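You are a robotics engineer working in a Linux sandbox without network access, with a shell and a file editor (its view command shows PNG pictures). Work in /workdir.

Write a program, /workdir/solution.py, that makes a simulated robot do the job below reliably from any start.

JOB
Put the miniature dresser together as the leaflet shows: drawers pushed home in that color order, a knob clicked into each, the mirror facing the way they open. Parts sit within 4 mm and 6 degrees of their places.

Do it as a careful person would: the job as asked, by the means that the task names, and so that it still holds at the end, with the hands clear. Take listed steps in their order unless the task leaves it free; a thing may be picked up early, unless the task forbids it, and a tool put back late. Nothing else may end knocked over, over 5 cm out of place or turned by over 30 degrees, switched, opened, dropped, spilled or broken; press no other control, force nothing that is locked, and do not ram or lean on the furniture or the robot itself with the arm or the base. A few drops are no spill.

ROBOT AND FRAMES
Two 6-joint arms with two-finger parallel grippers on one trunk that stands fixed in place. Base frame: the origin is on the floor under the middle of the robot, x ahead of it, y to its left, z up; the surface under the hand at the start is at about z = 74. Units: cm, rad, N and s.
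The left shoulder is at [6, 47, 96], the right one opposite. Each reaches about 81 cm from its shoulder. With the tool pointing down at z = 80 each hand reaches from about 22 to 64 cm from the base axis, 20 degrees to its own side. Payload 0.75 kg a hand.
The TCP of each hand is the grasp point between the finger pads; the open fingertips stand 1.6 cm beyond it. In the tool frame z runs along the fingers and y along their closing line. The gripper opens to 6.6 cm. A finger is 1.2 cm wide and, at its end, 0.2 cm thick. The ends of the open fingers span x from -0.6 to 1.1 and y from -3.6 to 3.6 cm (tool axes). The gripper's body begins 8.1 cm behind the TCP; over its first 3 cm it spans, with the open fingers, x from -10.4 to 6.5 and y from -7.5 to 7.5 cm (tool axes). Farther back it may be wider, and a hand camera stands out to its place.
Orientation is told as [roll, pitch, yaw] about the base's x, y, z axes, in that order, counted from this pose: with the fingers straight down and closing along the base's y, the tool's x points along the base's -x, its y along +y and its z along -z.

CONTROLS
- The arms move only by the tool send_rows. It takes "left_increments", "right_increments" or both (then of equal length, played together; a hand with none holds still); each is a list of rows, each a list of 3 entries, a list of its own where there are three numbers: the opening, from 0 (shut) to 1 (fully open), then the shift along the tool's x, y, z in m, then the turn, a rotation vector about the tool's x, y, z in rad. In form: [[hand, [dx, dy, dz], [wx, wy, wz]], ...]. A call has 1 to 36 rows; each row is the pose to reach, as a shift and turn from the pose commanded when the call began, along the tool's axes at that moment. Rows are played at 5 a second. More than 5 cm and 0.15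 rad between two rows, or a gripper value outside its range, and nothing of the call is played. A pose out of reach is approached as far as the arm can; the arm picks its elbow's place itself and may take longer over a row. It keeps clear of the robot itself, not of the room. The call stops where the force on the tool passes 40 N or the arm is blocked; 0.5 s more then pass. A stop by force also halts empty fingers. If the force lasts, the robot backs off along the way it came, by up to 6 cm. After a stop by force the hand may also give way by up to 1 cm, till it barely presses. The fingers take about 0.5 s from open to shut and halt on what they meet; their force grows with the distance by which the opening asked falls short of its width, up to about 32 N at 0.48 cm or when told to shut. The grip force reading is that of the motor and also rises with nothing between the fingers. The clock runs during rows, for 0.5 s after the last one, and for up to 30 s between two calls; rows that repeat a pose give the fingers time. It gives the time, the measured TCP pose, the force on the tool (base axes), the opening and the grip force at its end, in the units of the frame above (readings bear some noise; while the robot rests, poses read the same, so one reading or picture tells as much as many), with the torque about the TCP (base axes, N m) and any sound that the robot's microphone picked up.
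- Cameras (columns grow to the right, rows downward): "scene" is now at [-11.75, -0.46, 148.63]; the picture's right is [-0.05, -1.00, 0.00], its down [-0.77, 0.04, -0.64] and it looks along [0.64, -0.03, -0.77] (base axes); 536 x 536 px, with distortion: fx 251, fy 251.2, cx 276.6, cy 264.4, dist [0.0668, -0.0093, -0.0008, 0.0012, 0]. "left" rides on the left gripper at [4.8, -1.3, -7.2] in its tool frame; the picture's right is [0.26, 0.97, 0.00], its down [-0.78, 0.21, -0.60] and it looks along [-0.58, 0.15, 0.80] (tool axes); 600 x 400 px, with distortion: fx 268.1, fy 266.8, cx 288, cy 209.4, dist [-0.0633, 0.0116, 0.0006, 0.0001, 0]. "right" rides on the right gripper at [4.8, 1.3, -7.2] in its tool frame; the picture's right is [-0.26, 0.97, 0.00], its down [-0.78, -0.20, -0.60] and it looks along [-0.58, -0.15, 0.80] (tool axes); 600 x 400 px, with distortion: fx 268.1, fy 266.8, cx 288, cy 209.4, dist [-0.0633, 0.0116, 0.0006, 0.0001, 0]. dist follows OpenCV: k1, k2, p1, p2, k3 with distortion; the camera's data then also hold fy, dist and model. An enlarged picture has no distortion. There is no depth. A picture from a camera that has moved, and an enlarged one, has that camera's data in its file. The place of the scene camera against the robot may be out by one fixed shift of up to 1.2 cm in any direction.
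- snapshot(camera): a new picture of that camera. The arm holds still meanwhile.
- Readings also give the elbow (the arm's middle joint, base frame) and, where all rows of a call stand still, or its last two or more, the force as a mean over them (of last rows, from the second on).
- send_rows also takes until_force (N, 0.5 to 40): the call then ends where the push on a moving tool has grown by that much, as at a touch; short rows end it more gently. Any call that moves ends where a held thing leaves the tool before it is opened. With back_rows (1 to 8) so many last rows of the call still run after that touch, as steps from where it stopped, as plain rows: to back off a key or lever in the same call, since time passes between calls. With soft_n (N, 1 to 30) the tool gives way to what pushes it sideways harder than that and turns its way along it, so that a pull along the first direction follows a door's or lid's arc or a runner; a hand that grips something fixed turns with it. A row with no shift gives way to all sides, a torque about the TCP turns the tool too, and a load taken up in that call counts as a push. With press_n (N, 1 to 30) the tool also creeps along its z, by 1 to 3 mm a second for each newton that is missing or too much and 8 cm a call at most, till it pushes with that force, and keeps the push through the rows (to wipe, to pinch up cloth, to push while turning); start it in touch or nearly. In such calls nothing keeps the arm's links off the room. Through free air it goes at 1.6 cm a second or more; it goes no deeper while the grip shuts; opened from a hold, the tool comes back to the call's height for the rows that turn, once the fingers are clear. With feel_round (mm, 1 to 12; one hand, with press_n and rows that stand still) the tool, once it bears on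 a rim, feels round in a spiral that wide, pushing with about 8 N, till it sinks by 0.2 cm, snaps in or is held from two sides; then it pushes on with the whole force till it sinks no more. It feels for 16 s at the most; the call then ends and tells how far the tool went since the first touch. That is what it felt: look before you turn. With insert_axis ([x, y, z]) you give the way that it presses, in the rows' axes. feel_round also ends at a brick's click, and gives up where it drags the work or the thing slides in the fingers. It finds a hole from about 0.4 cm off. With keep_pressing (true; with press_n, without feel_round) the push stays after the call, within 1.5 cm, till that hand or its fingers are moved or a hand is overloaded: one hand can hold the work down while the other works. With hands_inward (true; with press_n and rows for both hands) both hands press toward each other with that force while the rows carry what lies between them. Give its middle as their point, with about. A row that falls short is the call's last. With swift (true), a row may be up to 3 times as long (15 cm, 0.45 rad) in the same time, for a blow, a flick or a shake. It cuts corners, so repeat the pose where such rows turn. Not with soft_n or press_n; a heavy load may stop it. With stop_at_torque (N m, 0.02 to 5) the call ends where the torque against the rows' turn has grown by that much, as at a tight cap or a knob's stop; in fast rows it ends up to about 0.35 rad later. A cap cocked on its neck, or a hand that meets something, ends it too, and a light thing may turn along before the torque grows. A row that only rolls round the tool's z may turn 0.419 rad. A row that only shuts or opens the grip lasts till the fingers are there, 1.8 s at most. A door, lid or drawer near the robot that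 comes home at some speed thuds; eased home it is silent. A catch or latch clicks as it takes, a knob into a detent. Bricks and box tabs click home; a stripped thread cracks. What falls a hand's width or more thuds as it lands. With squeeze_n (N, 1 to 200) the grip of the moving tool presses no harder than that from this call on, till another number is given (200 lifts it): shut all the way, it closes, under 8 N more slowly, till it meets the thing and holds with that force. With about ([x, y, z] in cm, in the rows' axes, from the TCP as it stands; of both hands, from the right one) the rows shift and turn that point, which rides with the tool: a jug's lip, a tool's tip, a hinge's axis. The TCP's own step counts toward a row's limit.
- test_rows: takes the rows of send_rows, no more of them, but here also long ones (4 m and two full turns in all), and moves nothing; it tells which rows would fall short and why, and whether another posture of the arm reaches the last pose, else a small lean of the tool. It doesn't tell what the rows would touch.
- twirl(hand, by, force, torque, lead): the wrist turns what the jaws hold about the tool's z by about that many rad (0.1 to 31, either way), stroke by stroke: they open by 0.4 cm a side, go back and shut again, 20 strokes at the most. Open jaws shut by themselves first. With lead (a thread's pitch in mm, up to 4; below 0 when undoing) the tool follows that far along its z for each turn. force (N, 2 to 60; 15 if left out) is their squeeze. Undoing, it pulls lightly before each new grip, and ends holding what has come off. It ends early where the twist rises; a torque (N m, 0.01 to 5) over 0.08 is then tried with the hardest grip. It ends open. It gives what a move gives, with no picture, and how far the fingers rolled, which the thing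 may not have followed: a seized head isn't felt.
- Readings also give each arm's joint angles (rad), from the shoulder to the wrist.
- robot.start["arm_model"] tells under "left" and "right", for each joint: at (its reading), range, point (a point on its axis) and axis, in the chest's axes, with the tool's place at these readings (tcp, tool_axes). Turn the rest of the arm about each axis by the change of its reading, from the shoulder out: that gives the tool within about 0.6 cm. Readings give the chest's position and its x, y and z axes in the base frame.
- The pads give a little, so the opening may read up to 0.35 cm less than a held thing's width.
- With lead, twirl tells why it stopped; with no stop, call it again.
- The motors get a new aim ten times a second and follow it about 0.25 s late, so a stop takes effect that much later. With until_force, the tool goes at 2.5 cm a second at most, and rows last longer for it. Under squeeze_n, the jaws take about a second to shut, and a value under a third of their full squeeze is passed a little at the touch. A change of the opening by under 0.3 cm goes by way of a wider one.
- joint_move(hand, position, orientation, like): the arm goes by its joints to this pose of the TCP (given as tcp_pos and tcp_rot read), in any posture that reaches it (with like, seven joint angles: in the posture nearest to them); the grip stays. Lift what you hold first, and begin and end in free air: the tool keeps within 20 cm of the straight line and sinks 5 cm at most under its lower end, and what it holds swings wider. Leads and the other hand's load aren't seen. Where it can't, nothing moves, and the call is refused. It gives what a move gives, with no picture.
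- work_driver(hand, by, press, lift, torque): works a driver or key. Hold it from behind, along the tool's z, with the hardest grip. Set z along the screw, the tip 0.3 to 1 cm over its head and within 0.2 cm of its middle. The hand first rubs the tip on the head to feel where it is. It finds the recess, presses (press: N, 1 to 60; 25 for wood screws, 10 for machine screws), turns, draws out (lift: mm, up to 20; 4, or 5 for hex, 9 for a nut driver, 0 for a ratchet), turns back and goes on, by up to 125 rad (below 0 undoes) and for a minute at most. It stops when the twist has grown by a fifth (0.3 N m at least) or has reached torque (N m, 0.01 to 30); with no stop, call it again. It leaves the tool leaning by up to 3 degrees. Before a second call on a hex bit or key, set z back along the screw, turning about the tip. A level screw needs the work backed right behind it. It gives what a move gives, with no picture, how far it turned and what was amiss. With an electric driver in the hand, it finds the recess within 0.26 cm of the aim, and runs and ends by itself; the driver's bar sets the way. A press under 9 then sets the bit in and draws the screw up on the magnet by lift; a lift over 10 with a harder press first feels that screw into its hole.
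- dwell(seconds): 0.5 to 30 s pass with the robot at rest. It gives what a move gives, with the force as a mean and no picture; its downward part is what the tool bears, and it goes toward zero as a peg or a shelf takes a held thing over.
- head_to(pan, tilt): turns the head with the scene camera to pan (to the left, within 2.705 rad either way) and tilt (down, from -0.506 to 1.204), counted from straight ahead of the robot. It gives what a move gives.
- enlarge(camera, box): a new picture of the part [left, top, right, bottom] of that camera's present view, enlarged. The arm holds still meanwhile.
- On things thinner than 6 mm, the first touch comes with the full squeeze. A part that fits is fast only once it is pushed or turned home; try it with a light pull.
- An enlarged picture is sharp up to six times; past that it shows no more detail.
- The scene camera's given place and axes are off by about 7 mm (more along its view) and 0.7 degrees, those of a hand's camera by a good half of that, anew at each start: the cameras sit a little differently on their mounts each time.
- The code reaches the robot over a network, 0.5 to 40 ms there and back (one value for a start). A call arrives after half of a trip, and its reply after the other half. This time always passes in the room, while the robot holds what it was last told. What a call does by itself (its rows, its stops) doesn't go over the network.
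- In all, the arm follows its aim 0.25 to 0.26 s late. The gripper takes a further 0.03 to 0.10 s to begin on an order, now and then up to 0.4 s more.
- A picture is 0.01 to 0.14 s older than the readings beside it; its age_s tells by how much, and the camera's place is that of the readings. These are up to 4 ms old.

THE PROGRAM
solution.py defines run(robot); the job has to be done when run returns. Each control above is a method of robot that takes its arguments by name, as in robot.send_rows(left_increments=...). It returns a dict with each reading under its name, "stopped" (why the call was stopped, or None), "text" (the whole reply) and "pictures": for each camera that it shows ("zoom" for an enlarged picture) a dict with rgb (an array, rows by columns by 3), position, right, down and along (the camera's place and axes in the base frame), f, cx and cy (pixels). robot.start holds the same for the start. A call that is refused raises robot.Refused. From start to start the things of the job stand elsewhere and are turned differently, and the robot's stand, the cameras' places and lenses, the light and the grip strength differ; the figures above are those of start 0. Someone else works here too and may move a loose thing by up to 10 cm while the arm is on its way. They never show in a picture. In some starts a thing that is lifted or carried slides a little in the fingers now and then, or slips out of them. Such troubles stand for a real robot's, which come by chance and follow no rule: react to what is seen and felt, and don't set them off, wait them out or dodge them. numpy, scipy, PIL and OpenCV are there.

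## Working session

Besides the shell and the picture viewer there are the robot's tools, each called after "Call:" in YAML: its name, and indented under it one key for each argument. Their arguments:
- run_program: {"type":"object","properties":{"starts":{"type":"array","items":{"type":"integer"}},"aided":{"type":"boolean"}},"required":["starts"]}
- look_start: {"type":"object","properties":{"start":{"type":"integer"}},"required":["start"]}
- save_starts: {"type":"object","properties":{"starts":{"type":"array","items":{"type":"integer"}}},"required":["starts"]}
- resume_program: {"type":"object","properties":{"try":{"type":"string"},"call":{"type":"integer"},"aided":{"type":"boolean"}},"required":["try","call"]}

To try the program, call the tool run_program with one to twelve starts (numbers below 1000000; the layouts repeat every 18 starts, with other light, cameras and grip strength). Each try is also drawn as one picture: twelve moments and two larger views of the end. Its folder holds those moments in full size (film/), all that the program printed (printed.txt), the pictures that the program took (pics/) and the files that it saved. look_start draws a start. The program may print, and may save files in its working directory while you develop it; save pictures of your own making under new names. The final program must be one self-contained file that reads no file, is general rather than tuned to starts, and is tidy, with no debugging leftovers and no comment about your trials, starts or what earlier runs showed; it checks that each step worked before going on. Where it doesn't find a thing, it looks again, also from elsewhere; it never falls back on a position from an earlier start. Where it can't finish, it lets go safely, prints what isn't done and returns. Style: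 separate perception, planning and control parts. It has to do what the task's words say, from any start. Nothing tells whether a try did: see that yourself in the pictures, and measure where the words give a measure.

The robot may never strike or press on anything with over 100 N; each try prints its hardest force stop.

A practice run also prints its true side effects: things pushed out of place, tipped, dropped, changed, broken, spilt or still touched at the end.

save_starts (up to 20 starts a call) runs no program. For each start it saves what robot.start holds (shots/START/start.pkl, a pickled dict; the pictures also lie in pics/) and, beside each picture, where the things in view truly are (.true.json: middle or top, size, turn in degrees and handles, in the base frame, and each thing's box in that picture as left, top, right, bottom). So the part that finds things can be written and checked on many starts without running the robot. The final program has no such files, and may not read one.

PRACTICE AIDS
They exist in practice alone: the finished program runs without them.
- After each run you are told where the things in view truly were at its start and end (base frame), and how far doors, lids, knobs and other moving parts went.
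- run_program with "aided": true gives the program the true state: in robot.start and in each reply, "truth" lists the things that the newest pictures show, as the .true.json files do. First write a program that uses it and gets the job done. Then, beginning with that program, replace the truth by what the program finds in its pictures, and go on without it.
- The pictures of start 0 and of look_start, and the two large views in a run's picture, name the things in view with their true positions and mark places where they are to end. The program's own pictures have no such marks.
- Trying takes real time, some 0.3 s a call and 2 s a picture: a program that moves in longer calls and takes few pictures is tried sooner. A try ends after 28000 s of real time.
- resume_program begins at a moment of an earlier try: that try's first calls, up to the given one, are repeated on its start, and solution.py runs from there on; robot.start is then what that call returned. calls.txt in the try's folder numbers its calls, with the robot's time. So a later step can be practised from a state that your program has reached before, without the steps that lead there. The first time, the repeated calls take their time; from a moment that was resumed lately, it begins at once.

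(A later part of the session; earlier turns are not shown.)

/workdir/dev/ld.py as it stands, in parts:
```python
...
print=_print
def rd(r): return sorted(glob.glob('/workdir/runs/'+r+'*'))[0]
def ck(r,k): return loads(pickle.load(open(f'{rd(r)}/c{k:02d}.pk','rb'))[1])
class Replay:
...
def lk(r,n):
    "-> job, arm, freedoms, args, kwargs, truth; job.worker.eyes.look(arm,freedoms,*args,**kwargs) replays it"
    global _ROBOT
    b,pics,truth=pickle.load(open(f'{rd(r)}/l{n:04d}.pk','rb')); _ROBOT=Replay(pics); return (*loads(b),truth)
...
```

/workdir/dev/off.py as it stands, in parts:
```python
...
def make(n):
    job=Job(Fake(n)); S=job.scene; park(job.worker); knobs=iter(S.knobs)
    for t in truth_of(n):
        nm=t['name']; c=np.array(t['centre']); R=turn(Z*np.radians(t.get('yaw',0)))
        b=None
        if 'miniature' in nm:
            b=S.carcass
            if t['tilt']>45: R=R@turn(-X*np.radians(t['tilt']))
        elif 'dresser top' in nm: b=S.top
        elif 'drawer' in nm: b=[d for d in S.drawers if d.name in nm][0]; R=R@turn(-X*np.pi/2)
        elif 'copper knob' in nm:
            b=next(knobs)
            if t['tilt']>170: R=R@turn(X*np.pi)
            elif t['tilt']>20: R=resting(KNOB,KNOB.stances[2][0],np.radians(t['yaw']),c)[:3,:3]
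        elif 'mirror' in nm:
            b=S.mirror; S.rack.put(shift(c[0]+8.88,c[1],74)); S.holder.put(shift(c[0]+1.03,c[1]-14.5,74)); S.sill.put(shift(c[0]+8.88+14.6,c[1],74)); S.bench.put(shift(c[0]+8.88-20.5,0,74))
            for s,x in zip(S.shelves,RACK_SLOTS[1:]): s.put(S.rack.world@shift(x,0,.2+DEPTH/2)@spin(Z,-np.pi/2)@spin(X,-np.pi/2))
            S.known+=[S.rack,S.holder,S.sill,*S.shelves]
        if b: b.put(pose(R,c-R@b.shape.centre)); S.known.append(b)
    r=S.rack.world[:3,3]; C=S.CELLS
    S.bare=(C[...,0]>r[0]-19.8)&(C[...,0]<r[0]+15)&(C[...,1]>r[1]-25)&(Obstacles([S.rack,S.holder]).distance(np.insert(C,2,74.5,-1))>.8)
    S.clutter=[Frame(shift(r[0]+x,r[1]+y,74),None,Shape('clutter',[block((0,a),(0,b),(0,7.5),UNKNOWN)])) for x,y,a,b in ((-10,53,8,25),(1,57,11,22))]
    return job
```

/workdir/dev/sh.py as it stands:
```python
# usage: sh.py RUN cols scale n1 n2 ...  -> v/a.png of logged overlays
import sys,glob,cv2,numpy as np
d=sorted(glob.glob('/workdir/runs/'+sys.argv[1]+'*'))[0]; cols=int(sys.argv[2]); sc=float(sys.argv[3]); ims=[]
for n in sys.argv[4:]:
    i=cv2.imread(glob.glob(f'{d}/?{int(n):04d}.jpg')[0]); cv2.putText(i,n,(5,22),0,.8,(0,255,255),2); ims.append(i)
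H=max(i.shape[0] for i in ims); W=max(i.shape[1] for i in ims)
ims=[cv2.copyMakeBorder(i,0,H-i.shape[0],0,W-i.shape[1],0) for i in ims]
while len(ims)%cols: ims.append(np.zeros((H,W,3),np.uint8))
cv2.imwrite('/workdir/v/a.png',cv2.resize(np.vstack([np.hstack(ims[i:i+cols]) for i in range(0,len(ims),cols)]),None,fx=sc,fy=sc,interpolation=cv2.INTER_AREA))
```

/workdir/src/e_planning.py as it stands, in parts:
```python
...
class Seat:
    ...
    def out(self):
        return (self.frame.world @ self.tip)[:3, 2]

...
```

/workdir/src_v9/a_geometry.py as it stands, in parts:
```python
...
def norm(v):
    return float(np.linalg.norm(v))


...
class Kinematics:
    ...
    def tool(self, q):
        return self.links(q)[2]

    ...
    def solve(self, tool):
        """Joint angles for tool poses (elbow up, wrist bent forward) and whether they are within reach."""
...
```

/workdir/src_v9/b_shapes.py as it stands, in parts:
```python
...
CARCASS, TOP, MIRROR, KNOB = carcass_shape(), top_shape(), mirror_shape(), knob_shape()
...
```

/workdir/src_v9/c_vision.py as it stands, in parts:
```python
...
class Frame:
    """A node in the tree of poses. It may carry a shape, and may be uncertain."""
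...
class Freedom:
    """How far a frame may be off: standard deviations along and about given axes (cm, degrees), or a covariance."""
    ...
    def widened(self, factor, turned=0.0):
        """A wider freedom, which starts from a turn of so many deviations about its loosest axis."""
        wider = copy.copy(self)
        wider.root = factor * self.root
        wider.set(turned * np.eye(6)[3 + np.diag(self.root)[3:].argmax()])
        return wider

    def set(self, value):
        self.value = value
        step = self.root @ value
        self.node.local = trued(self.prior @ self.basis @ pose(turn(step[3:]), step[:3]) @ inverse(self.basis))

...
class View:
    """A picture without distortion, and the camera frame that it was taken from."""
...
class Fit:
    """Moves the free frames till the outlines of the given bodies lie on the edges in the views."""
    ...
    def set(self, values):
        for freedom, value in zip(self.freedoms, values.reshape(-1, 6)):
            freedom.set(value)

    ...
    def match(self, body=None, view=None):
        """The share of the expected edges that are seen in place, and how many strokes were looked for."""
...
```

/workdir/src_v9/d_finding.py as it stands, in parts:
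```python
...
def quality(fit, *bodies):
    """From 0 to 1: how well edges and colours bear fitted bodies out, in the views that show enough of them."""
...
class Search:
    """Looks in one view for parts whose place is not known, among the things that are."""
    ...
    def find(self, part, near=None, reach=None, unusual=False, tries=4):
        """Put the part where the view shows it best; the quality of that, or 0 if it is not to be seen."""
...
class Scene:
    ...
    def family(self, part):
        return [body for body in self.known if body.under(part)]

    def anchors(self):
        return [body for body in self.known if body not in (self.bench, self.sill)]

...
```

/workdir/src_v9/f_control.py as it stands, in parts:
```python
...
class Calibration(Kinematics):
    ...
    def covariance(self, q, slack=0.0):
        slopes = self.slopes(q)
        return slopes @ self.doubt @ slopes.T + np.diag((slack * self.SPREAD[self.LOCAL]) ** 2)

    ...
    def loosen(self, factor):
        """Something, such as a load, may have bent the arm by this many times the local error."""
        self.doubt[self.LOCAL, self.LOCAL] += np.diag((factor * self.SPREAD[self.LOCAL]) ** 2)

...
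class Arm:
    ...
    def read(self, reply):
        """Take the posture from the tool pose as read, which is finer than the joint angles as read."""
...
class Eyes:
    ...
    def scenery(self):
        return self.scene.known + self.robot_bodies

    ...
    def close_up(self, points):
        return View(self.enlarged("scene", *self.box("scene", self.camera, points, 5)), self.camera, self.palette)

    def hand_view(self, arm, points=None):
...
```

View /workdir/v/a.png

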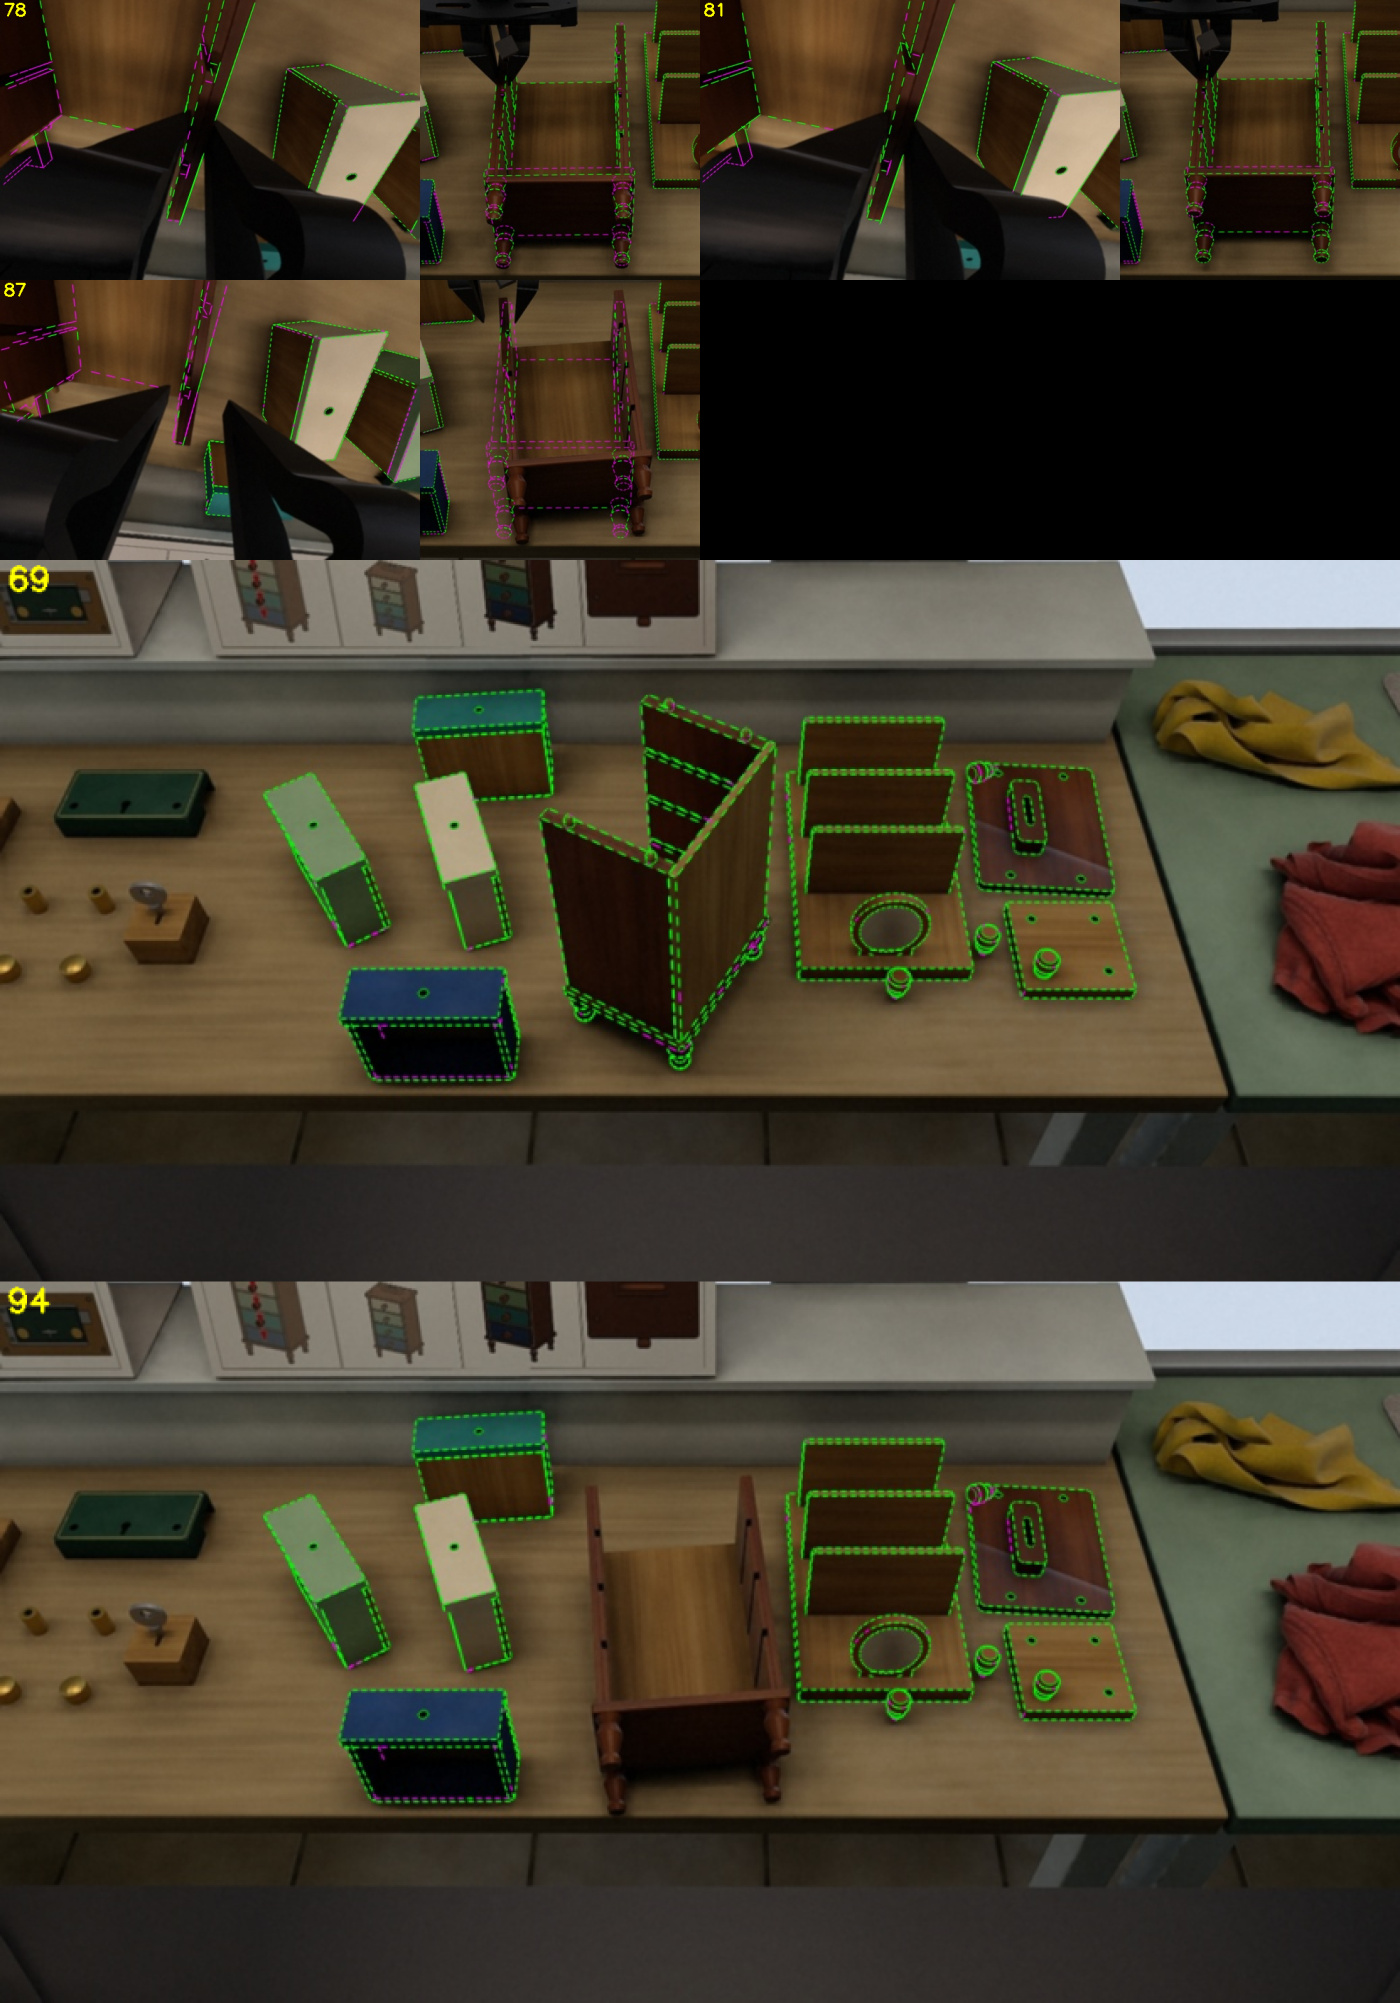

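```bash
cd /workdir && cat > dev/t61.py <<'E'
exec(open('/workdir/dev/ld.py').read())
np.set_printoptions(precision=2,suppress=True,linewidth=200)
for r,ns,side in (('026_start39',(38,),1),('026_start44',(343,),1),('026_start44',(517,),0),('026_start29',(459,),0),('026_start29',(242,),1)):
    S,L=pickle.load(open(rd(r)+'/log.pkl','rb')); job=ck(r,99); arm=job.worker.arms[side]
    for n,sd,q0,aim0,aims,q,load,res,F in S:
        if n in ns:
            T=arm.model.tool(aims); print(r,n,len(aims),'stop at',arm.model.tool(q)[:3,3]); print(T[::3,:3,3].round(0).tolist())
    for e in L:
        if e[0] in range(ns[0]-3,ns[0]+1): print(e[0],e[1],e[3].get('t'),e[3].get(arm.side+'_grip_force'),e[3].get(arm.side+'_gripper_width'))
st=pickle.load(open('/workdir/shots/0/start.pkl','rb'))
print([j['range'] for j in st['arm_model']['right']['joints']] if 'joints' in st['arm_model']['right'] else st['arm_model']['right'])
E
python dev/t61.py; grep -n "def widened" -A14 src/c_vision.py; grep -n "def solve" -B32 -A22 src/c_vision.py
```

```text
026_start39 38 30 stop at [ 33.44 -22.38  95.3 ]
[[46.0, -7.0, 91.0], [44.0, -9.0, 96.0], [41.0, -12.0, 101.0], [38.0, -14.0, 104.0], [35.0, -18.0, 107.0], [32.0, -21.0, 109.0], [33.0, -21.0, 104.0], [34.0, -22.0, 98.0], [34.0, -23.0, 93.0], [33.0, -24.0, 89.0]]
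35 send_rows 74.7 33.6 3.98
36 send_rows 75.4 32.7 3.98
37 send_rows 76.7 32.7 3.98
38 send_rows 82.4 26.0 0.0
026_start44 343 42 stop at [ 47.72 -34.72  93.63]
[[48.0, -35.0, 84.0], [48.0, -35.0, 92.0], [48.0, -34.0, 97.0], [49.0, -31.0, 98.0], [51.0, -28.0, 100.0], [52.0, -25.0, 102.0], [53.0, -22.0, 105.0], [53.0, -19.0, 108.0], [53.0, -16.0, 110.0], [52.0, -14.0, 109.0], [50.0, -12.0, 109.0], [49.0, -10.0, 108.0], [47.0, -8.0, 108.0], [47.0, -6.0, 104.0]]
340 send_rows 513.2 32.9 2.32
341 send_rows 513.9 32.6 2.32
342 send_rows 515.3 32.8 2.32
343 send_rows 517.5 26.1 0.0
026_start44 517 16 stop at [38.97 16.41 86.88]
[[40.0, 11.0, 89.0], [40.0, 12.0, 88.0], [39.0, 14.0, 88.0], [39.0, 15.0, 88.0], [39.0, 17.0, 88.0], [39.0, 18.0, 88.0]]
514 send_rows 772.6 32.7 3.98
515 send_rows 773.4 32.8 3.98
516 send_rows 774.7 33.7 3.98
517 send_rows 777.9 25.8 0.0
026_start29 459 23 stop at [40.3  19.92 92.51]
[[42.0, 17.0, 91.0], [41.0, 18.0, 94.0], [40.0, 20.0, 94.0], [40.0, 22.0, 93.0], [39.0, 24.0, 93.0], [38.0, 26.0, 93.0], [37.0, 28.0, 93.0], [37.0, 28.0, 87.0]]
456 send_rows 722.0 28.0 3.99
457 send_rows 722.8 28.2 3.99
458 send_rows 724.1 28.4 3.99
459 send_rows 726.2 21.9 0.0
026_start29 242 4 stop at [ 49.04 -15.98  81.35]
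[[49.0, -15.0, 81.0], [49.0, -16.0, 83.0]]
239 send_rows 359.7 0.1 4.22
240 send_rows 361.3 28.1 2.31
241 send_rows 362.0 28.0 2.31
242 send_rows 364.4 21.1 0.0
{'at': [0.8875, 0.19181, 0.0, 1.34495, 0.00017, 1.62612, 0.88139], 'range': [[-3.05433, 3.05433], [-1.81514, 1.22173], [0.0, 0.0], [0.03491, 3.10669], [-3.05433, 3.05433], [-1.8326, 2.19911], [-3.05433, 3.05433]], 'point': [[6.0, -47.0, -4.8], [6.0, -47.0, 0.0], [6.0, -47.0, 0.0], [13.3, -38.03, 28.32], [25.92, -22.53, 29.0], [32.23, -14.78, 29.34], [32.09, -14.96, 18.86]], 'axis': [[0.0, 0.0, 1.0], [-0.7754, 0.6314, 0.0], [0.0, 0.0, 0.0], [-0.7754, 0.6314, 0.0], [0.6311, 0.775, 0.034], [-0.7754, 0.6314, 0.0002], [-0.0136, -0.0164, -0.9998]], 'slides': [False, False, False, False, False, False, False], 'tcp': [31.97, -15.11, 9.37], 'tool_axes': [[-0.9999, -0.0051, 0.0129], [-0.0053, 0.9999, -0.0163], [-0.0128, -0.0164, -0.9998]]}
69:    def widened(self, factor, turned=0.0):
70-        """A wider freedom, which starts from a turn of so many deviations about its loosest axis."""
71-        wider = copy.copy(self)
72-        wider.root = factor * self.root
73-        wider.set(turned * np.eye(6)[3 + np.diag(self.root)[3:].argmax()])
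74-        return wider
75-
76-    def set(self, value):
77-        self.value = value
78-        step = self.root @ value
79-        self.node.local = trued(self.prior @ self.basis @ pose(turn(step[3:]), step[:3]) @ inverse(self.basis))
80-
81-    def motion(self, points):
82-        """How points riding on the frame move with each of the six values: (n, 6, 3)."""
83-        here = self.node.world @ self.basis
377-        starts = np.vstack([0 * steps[:1], steps[np.argsort(-scores)[:9]]])
378-        self.set(self.values + self.climb(starts, np.geomspace(blur * 1.3, 1.1, 7)))
379-
380-    def polish(self, redraw=True):
381-        if self.linearise(4, redraw):
382-            self.set(self.values + self.climb(np.zeros((1, 6 * len(self.freedoms))), (1.5, 1.2, 1.0, 0.8, 0.8)))
383-        return self
384-
385-    def slide(self, outlines, pixel_shift):
386-        """Take the likeliest step that moves these outlines by so many pixels."""
387-        flow = np.concatenate([o.flow(self.freedoms) for o in outlines])
388-        grip = np.einsum("nik,njk->ij", flow, flow) / len(flow) / 4
389-        pull = flow.mean(0) @ pixel_shift / 4
390-        self.set(self.values + np.linalg.solve(grip + np.eye(len(grip)), pull))
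391-
392-    def locate(self, view, reach, stride=3, count=3, reaches=(14, 7)):
393-        """Sweep one view for the bodies, fit from each likely place and keep the best fit."""
394-        outlines = [o for o in (Outline(view, body, self.scenery, 120) for body in self.bodies) if len(o.edge) > 3]
395-        start, best = self.values, None
396-        peaks = sweep(outlines, reach, stride, count) if outlines else []
397-        for score, pixel_shift in peaks:
398-            if score > 0.75 * peaks[0][0]:
399-                self.set(start)
400-                self.slide(outlines, pixel_shift)
401-                quality = self.run(reaches).match()[0] - 0.003 * (self.values ** 2).sum()
402-                if best is None or quality > best[0]:
403-                    best = (quality, self.values, self.outlines, self.covariance)
404-        if best is not None:
405-            self.set(best[1])
406-            self.outlines, self.covariance = best[2:]
407-        return self
408-
409:    def solve(self):
410-        """Fit with as wide a search as the freedoms call for."""
411-        if self.linearise(4):
412-            spread = np.percentile(np.linalg.norm(self.slopes, axis=1), 75)
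413-            reach = int(np.clip(2.5 * spread, 5, 26))
414-            if spread > 12:
415-                self.locate(self.views[0], 3 * spread, int(np.clip(spread / 5, 3, 8)), 4, (26, 12, 6))
416-            else:
417-                self.run((reach, reach // 2) if reach > 9 else (reach,))
418-        return self
419-
420-    def restart(self, count, reaches):
421-        """Fit from several starting points that the freedoms allow, and keep the best fit."""
422-        random, results = np.random.default_rng(0), []
423-        for k in range(count):
424-            self.set(random.standard_normal(len(self.values)) * (k > 0))
425-            results.append((self.run(reaches).match()[0] - 0.003 * (self.values ** 2).sum(), self.values))
426-        self.set(max(results, key=lambda result: result[0])[1])
427-        return self.run(())
428-
429-    def run(self, reaches=(16, 8)):
430-        random = np.random.default_rng(0)
431-        for reach in reaches:
```

```bash
cd /workdir && sed -n 1,135p src/c_vision.py
```

```text
# ======================================================================================
# Perception: fitting shapes to pictures
# ======================================================================================

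class Frame:
    """A node in the tree of poses. It may carry a shape, and may be uncertain."""

    def __init__(self, local, parent=None, shape=None, name=None):
        self.local, self.parent, self.shape = np.array(local, float), parent, shape
        self.name = name or (shape.name if shape else "")

    @property
    def world(self):
        return self.local if self.parent is None else self.parent.world @ self.local

    def put(self, world):
        self.local = trued(world if self.parent is None else inverse(self.parent.world) @ world)

    def attach(self, parent):
        world = self.world
        self.parent = parent
        self.put(world)

    def under(self, other):
        return self is other or (self.parent is not None and self.parent.under(other))

    @property
    def middle(self):
        return apply(self.world, self.shape.centre) if self.shape else self.world[:3, 3]


class Obstacles:
    """The boxes of some bodies, for measuring distances (which are cut off at FAR)."""

    FAR = 8.0

    def __init__(self, bodies):
        worlds = np.array([body.world for body in bodies for _ in body.shape.boxes]).reshape(-1, 4, 4)
        boxes = np.array([box for body in bodies for box in body.shape.boxes]).reshape(-1, 2, 3)
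        self.axes, self.halves = worlds[:, :3, :3], (boxes[:, 1] - boxes[:, 0]) / 2
        self.centres = worlds[:, :3, 3] + np.einsum("bij,bj->bi", self.axes, boxes.mean(1))
        self.spans = np.einsum("bij,bj->bi", np.abs(self.axes), self.halves) + self.FAR

    def distance(self, points):
        flat = points.reshape(-1, 3)
        nearest, low, high = np.full(len(flat), self.FAR), flat.min(0), flat.max(0)
        for k in np.flatnonzero(((self.centres + self.spans > low) & (self.centres - self.spans < high)).all(1)):
            x, y, z = np.abs(self.axes[k].T @ (flat - self.centres[k]).T) - self.halves[k][:, None]
            outside = np.sqrt(np.maximum(x, 0) ** 2 + np.maximum(y, 0) ** 2 + np.maximum(z, 0) ** 2)
            nearest = np.minimum(nearest, outside + np.minimum(np.maximum(np.maximum(x, y), z), 0))
        return nearest.reshape(points.shape[:-1])


class Freedom:
    """How far a frame may be off: standard deviations along and about given axes (cm, degrees), or a covariance."""

    def __init__(self, node, shifts=0.0, turns=0.0, axes=None, pivot=None, covariance=None):
        self.node, self.prior = node, node.local.copy()
        axes = np.eye(3) if axes is None else axes[:3, :3]
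        self.basis = inverse(node.world) @ pose(axes, node.middle if pivot is None else pivot)
        if covariance is None:
            self.root = np.diag(np.r_[np.broadcast_to(shifts, 3), np.radians(np.broadcast_to(turns, 3))])
        else:
            self.root = np.linalg.cholesky(covariance)
        self.value = np.zeros(6)

    def widened(self, factor, turned=0.0):
        """A wider freedom, which starts from a turn of so many deviations about its loosest axis."""
        wider = copy.copy(self)
        wider.root = factor * self.root
        wider.set(turned * np.eye(6)[3 + np.diag(self.root)[3:].argmax()])
        return wider

    def set(self, value):
        self.value = value
        step = self.root @ value
        self.node.local = trued(self.prior @ self.basis @ pose(turn(step[3:]), step[:3]) @ inverse(self.basis))

    def motion(self, points):
        """How points riding on the frame move with each of the six values: (n, 6, 3)."""
        here = self.node.world @ self.basis
        axes = (here[:3, :3] @ turn(-self.root[3:] @ self.value)).T
        out = np.empty((len(points), 6, 3))
        out[:, :3] = axes
        out[:, 3:] = np.cross(axes[None], (points - here[:3, 3])[:, None])
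        return self.root.T @ out


class View:
    """A picture without distortion, and the camera frame that it was taken from."""

    def __init__(self, picture, camera, palette=None):
        self.camera, self.palette = camera, palette
        self.f, self.centre = float(picture["f"]), np.array([picture["cx"], picture["cy"]], float) - 0.5
        rgb = np.asarray(picture["rgb"])
        self.size = np.array(rgb.shape[1::-1])
        if picture.get("dist") is not None:
            lens = np.array([[self.f, 0, self.centre[0]], [0, picture.get("fy", self.f), self.centre[1]], [0, 0, 1]])
            ideal = lens.copy()
            ideal[1, 1] = self.f
            maps = cv2.initUndistortRectifyMap(lens, np.asarray(picture["dist"], float), None, ideal, rgb.shape[1::-1], cv2.CV_32FC1)
            rgb = cv2.remap(rgb, *maps, cv2.INTER_LINEAR, borderMode=cv2.BORDER_REPLICATE)
        self.image = cv2.GaussianBlur(rgb.astype(np.float32), (0, 0), 0.7)
        self.maps = {}

    def project(self, points):
        local = apply(inverse(self.camera.world), points)
        depth = np.maximum(local[..., 2], 0.5)
        return local[..., :2] / depth[..., None] * self.f + self.centre, local[..., 2]

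    def rays(self, pixels):
        pixels = np.atleast_2d(pixels)
        return unit(np.c_[(pixels - self.centre) / self.f, np.ones(len(pixels))]) @ self.camera.world[:3, :3].T

    def on_level(self, pixels, height):
        eye, rays = self.camera.world[:3, 3], self.rays(pixels)
        return eye + rays * ((height - eye[2]) / np.minimum(rays[:, 2], -1e-3))[:, None]

    def inside(self, pixels, margin=3):
        return ((pixels > margin) & (pixels < self.size - 1 - margin)).all(-1)

    def sample(self, pixels):
        flat = np.asarray(pixels, np.float32).reshape(len(pixels), -1, 2)
        out = cv2.remap(self.image, flat, None, cv2.INTER_LINEAR, borderMode=cv2.BORDER_REPLICATE)
        return out.reshape(np.shape(pixels)[:-1] + (3,))

    def small(self, stride):
        if stride not in self.maps:
            width, height = self.size // stride
            self.maps[stride] = cv2.resize(self.image[:height * stride, :width * stride], (width, height), interpolation=cv2.INTER_AREA)
        return self.maps[stride]

    def edge_map(self, stride, bearing):
```

```bash
cd /workdir && cat > dev/t62.py <<'E'
exec(open('/workdir/dev/ld.py').read())
np.set_printoptions(precision=2,suppress=True,linewidth=200)
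for r,n in (('026_start44',153),('026_start44',157),('026_start44',168),('026_start44',182),('026_start44',599),('026_start29',285)):
    job,arm,freedoms,a,k,truth=lk(r,n); E=job.worker.eyes
    close=a[0] if a else k.get('close'); detail=a[1] if len(a)>1 else None
    views=[E.hand_view(arm,detail)]+([E.close_up(close)] if close is not None else [])
    arm.model.loosen(.25); print(r,n); ims=[]
    for slack,spread,turned,slid in [(0,1,0,0),(0,3,0,0),(0,3,1.2,0),(0,3,-1.2,0),(0,3,0,.7),(0,6,0,0),(4,2,0,0)]:
        t=time.time()
        hand=Freedom(arm.hand,covariance=arm.model.covariance(arm.q,slack),pivot=arm.tool[:3,3])
        loose=[f.widened(spread,turned*(f is freedoms[0])) for f in freedoms]
        if slid: v=np.zeros(6); v[2]=slid/loose[0].root[2,2]; loose[0].set(v)
        fit=Fit(views,E.scene.anchors(),[hand,*loose],E.scenery()).solve()
        print('  ',slack,spread,turned,slid,np.array(fit.match(view=views[0])),np.array([quality(fit,*E.scene.family(f.node)) or 0 for f in freedoms]),(loose[0].root@loose[0].value)*[1,1,1,57,57,57],'%.1fs'%(time.time()-t))
        fit.set(0*fit.values)
E
python dev/t62.py
```

```text
026_start44 153
   0 1 0 0 [  0.79 235.07] [0.57 0.78] [-0.01  0.03  0.16  0.26  0.07  0.72] 0.4s
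   0 3 0 0 [  0.83 234.04] [0.81 0.78] [-0.11  0.01  0.64 -0.03  0.4   0.05] 0.5s
   0 3 1.2 0 [  0.83 233.32] [0.8  0.78] [-0.11  0.01  0.64 -0.06  0.45  0.08] 0.5s
   0 3 -1.2 0 [  0.83 234.11] [0.81 0.78] [-0.11  0.01  0.64 -0.03  0.41  0.05] 0.6s
   0 3 0 0.7 [  0.83 233.23] [0.82 0.78] [-0.11  0.01  0.64 -0.04  0.4   0.06] 0.5s
   0 6 0 0 [  0.83 233.65] [0.82 0.78] [-0.11  0.    0.65 -0.06  0.42  0.05] 0.8s
   4 2 0 0 [  0.82 235.02] [0.81 0.78] [-0.11  0.01  0.57  0.04  0.45  0.11] 0.5s
026_start44 157
   0 1 0 0 [  0.82 118.55] [0.64 0.79] [ 0.01  0.01  0.05  0.76  0.26 -0.03] 0.3s
   0 3 0 0 [  0.86 119.61] [0.78 0.79] [-0.09 -0.04  0.44  0.58 -1.1  -0.38] 0.5s
   0 3 1.2 0 [  0.83 118.68] [0.68 0.79] [-0.19  0.01  0.06  0.77  0.61 -0.05] 0.5s
   0 3 -1.2 0 [  0.85 119.74] [0.78 0.79] [-0.08 -0.04  0.44  0.58 -1.1  -0.38] 0.4s
   0 3 0 0.7 [  0.86 120.07] [0.78 0.79] [-0.08 -0.05  0.45  0.59 -0.98 -0.37] 0.4s
   0 6 0 0 [  0.85 119.67] [0.77 0.79] [-0.24 -0.06  0.53  0.48  0.66 -0.08] 0.6s
   4 2 0 0 [  0.87 117.67] [0.77 0.79] [-0.08 -0.03  0.33  0.63 -0.96 -0.36] 0.4s
026_start44 168
   0 1 0 0 [  0.77 279.54] [0.6  0.75] [ 0.04  0.05 -0.05  0.83  1.3   0.23] 0.5s
   0 3 0 0 [  0.79 280.83] [0.69 0.75] [-0.12 -0.04  1.02  1.23  1.35 -0.29] 0.8s
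   0 3 1.2 0 [  0.79 271.86] [0.44 0.75] [-0.43  0.1   0.4  -0.54 14.01  0.41] 0.8s
   0 3 -1.2 0 [  0.79 284.52] [0.49 0.73] [  0.08   0.11   0.51  -0.38 -10.74  -2.64] 0.9s
   0 3 0 0.7 [  0.82 275.35] [0.88 0.75] [-0.18 -0.04  1.43 -1.    1.11 -0.71] 0.8s
   0 6 0 0 [  0.77 277.71] [0.54 0.75] [ 0.2  -0.1  -0.57 -2.58 -0.47 -1.54] 0.7s
   4 2 0 0 [  0.78 275.39] [0.58 0.76] [-0.04  0.15  0.17 -0.01  1.65  0.  ] 0.8s
026_start44 182
   0 1 0 0 [  0.54 267.04] [0.35 0.43] [-0.12  0.   -0.01 -0.38  0.3   0.23] 0.4s
   0 3 0 0 [  0.73 257.57] [0.46 0.7 ] [-0.68 -0.03 -0.25  1.31 -3.52  1.33] 0.6s
   0 3 1.2 0 [  0.55 275.51] [0.4 0.5] [ 0.13  0.03  0.07 -0.9   0.7   1.62] 0.5s
   0 3 -1.2 0 [  0.57 273.98] [0.47 0.49] [-0.42 -0.02 -0.03  0.75 -2.13  3.28] 0.5s
   0 3 0 0.7 [  0.55 277.67] [0.37 0.51] [ 0.03 -0.    0.33 -0.83 -4.89  1.01] 0.5s
   0 6 0 0 [  0.82 259.15] [0.52 0.77] [-0.75 -0.15 -0.16  3.99 -1.05  2.23] 0.8s
   4 2 0 0 [  0.75 281.64] [0.37 0.57] [-0.22  0.   -0.33  1.63 -5.82  0.89] 0.5s
026_start44 599
   0 1 0 0 [  0.7  324.99] [0.44 0.69 0.37] [ 0.    0.   -0.01 -0.01 -0.16 -0.01] 0.8s
   0 3 0 0 [  0.72 321.87] [0.44 0.7  0.43] [ 0.    0.   -0.01 -0.04 -0.19 -0.02] 1.2s
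   0 3 1.2 0 [  0.71 320.82] [0.44 0.7  0.42] [ 0.    0.   -0.01 -0.04 -0.18 -0.03] 1.1s
   0 3 -1.2 0 [  0.72 321.9 ] [0.45 0.7  0.42] [ 0.    0.   -0.01 -0.03 -0.22 -0.02] 1.1s
   0 3 0 0.7 [  0.73 324.04] [0.45 0.7  0.42] [ 0.    0.   -0.01 -0.05 -0.19 -0.02] 2.0s
   0 6 0 0 [  0.7  319.69] [0.44 0.7  0.41] [ 0.    0.   -0.01 -0.02 -0.24  0.02] 1.1s
   4 2 0 0 [  0.69 334.43] [0.44 0.69 0.38] [ 0.    0.   -0.01 -0.03 -0.21 -0.01] 0.8s
026_start29 285
   0 1 0 0 [  0.69 392.42] [0.2  0.88] [ 0.01 -0.01  0.02 -0.91 -0.15  1.26] 0.7s
   0 3 0 0 [  0.72 389.83] [0.25 0.86] [ 0.31  0.04 -0.46 -1.33 -1.45  0.98] 1.0s
   0 3 1.2 0 [  0.7 388.1] [0.23 0.88] [ 0.26  0.02 -0.24  0.67 11.88  3.07] 1.0s
   0 3 -1.2 0 [  0.82 379.4 ] [0.78 0.86] [ -0.11   0.02   0.13  -1.04 -25.57  -0.54] 1.0s
   0 3 0 0.7 [  0.69 388.18] [0.21 0.88] [ 0.58 -0.01  0.64  0.73 -3.14  1.96] 0.9s
   0 6 0 0 [  0.72 389.76] [0.26 0.87] [ 0.28  0.03 -0.43 -4.01 -2.02 -0.69] 1.1s
   4 2 0 0 [  0.72 390.54] [0.25 0.86] [ 0.32  0.04 -0.47 -1.23 -1.41  1.04] 1.1s
```

```bash
cd /workdir && python dev/sh.py 026_start44 1 1.0 596 599 619; grep -A12 '#596 look' runs/026_start44/trace.txt | cut -c1-160 | head -8
```

```text
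   #596 look r 0.79/359 0.71/536 hand 0.08 0.2 | knob q0.68 0.12 0.6 | carcass q0.78 0.08 0.6 | blue q0.81 0.06 0.2  3.8s 
        seen [ 0.06  0.32  2.72 -1.22  0.54  0.22]
   #597 guide [-0.04  0.13  1.57  0.    0.41  0.13] [-1.2, -0.5, -6.7] w1.52
   #599 look r FAIL hand 0.00 0.0 | knob q0.00 0.00 0.0 | carcass q0.00 0.00 0.0 | blue q0.00 0.00 0.0  11.5s 
fit the blue drawer's knob: the knob and its seat are not where they were thought to be
== 11 fit the blue drawer's knob  #599 t=902 real=1526 c54
   #600 fingers (4.2,) -> 4.20
   #609 survey missing [] moved [] 4.4s
```

View /workdir/v/a.png

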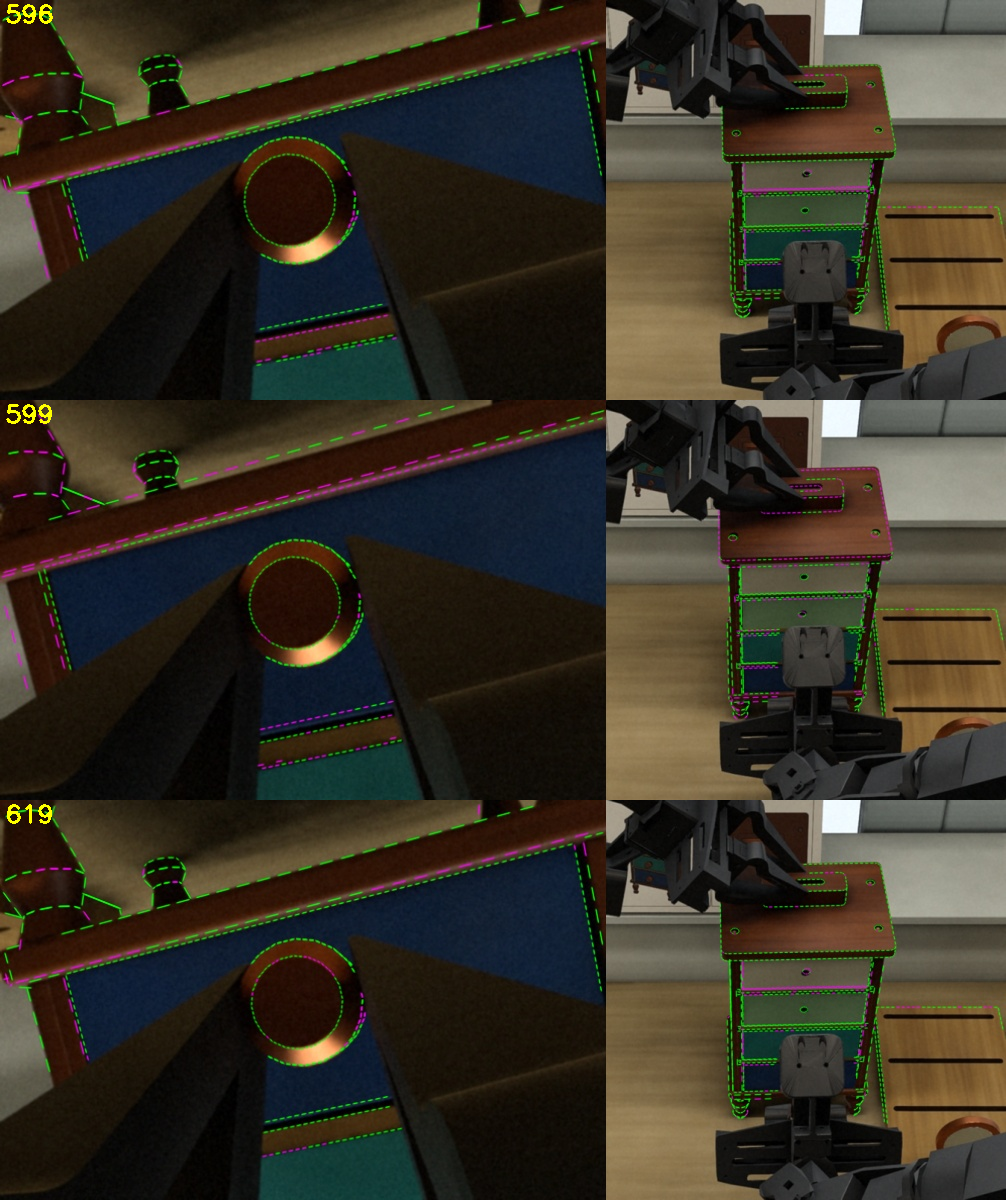

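```bash
cd /workdir && cat > dev/t63.py <<'E'
exec(open('/workdir/dev/ld.py').read())
np.set_printoptions(precision=1,suppress=True,linewidth=200)
for d in sorted(glob.glob('/workdir/runs/02[456]_start*')):
    r=os.path.basename(d)
    if not os.path.exists(d+'/c01.pk'): continue
    n=int(sorted(glob.glob(d+'/s*.pk'))[0][-7:-3]); job=ck(r,1); S=job.scene; E=job.worker.eyes
    b,pics,truth=pickle.load(open(f'{d}/s{n:04d}.pk','rb')); view=View(Replay(pics).pics[-1],E.camera,E.palette)
    T=[np.array(t['centre']) for t in truth if 'copper knob' in t['name']]
    S.known=[b for b in S.known if b not in S.knobs]; out=[]
    for k in S.knobs+[Frame(np.eye(4),None,KNOB)]:
        q=Search(view,S.known+E.robot_bodies).find(k,unusual=True)
        ok=min(norm(k.middle-t) for t in T)<1
        out.append('%s%.2f%s'%('' if ok else 'F',q,'' if ok else k.middle)); S.known.append(k)
    print(r,len(T),out,flush=True)
E
python dev/t63.py
```

```text
024_start1 4 ['F0.77[ 28.4 -30.1  75.4]', 'F0.77[ 29.4 -17.2  75.4]', '0.78', 'F0.69[ 36.9 -41.6  75.4]', 'F0.49[47.6 -5.9 74.8]']
024_start2 3 ['0.83', '0.82', '0.84', 'F0.64[ 45.1 -11.3  79.1]', 'F0.53[ 54.6 -47.5  74.8]']
024_start8 4 ['F0.83[ 25.9 -27.2  75.4]', 'F0.84[33.2 -3.6 75.4]', 'F0.82[33.7  0.6 75.4]', 'F0.78[37.9  1.6 75.4]', 'F0.47[46.6 -3.1 74.8]']
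025_start21 4 ['0.82', '0.87', '0.77', '0.91', 'F0.56[44.5 17.3 74.8]']
025_start25 4 ['0.73', '0.79', '0.78', '0.82', 'F0.68[44.  -7.7 79.1]']
025_start26 4 ['0.80', '0.84', '0.81', '0.81', 'F0.63[46.4 -4.8 79.1]']
025_start30 4 ['0.84', '0.83', '0.82', '0.73', 'F0.30[59.1 35.3 74.8]']
026_start22 3 ['0.81', '0.80', '0.86', 'F0.53[ 55.3 -32.5  74.8]', 'F0.53[ 54.5 -32.5  74.8]']
026_start23 3 ['F0.81[ 27.1 -31.4  75.4]', 'F0.80[26.5  5.6 75.4]', 'F0.60[ 33.6 -23.1  74.8]', 'F0.66[39.5  6.  74.8]', 'F0.63[42.1 -3.4 74.8]']
026_start24 4 ['0.76', '0.77', '0.83', '0.76', 'F0.62[ 55.1 -31.1  75.6]']
026_start29 4 ['F0.77[ 33.7 -25.7  75.4]', 'F0.77[ 35.  -12.3  75.4]', 'F0.73[61.3 -8.3 75.4]', 'F0.26[ 36.3 -51.8  74.8]', 'F0.56[ 61.  -33.3  74.8]']
026_start31 3 ['0.78', 'F0.77[44.8  5.6 75.4]', 'F0.71[ 46.5 -27.2  74.8]', 'F0.44[52.5  5.5 74.8]', 'F0.49[ 60.5 -28.4  74.8]']
026_start33 4 ['0.78', '0.78', '0.90', 'F0.55[ 59.1 -25.4  74.8]', 'F0.37[48.8  7.8 74.8]']
026_start39 4 ['0.82', 'F0.87[ 37.9 -11.1  75.4]', 'F0.77[ 43.2 -32.   75.4]', '0.95', 'F0.56[49.  -4.2 74.8]']
026_start44 4 ['F0.82[ 27.6 -28.7  75.4]', 'F0.86[35.2 -5.2 75.4]', 'F0.84[35.7 -1.1 75.4]', 'F0.86[40.  -0.1 75.4]', 'F0.61[47.1 -3.8 79.1]']
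```

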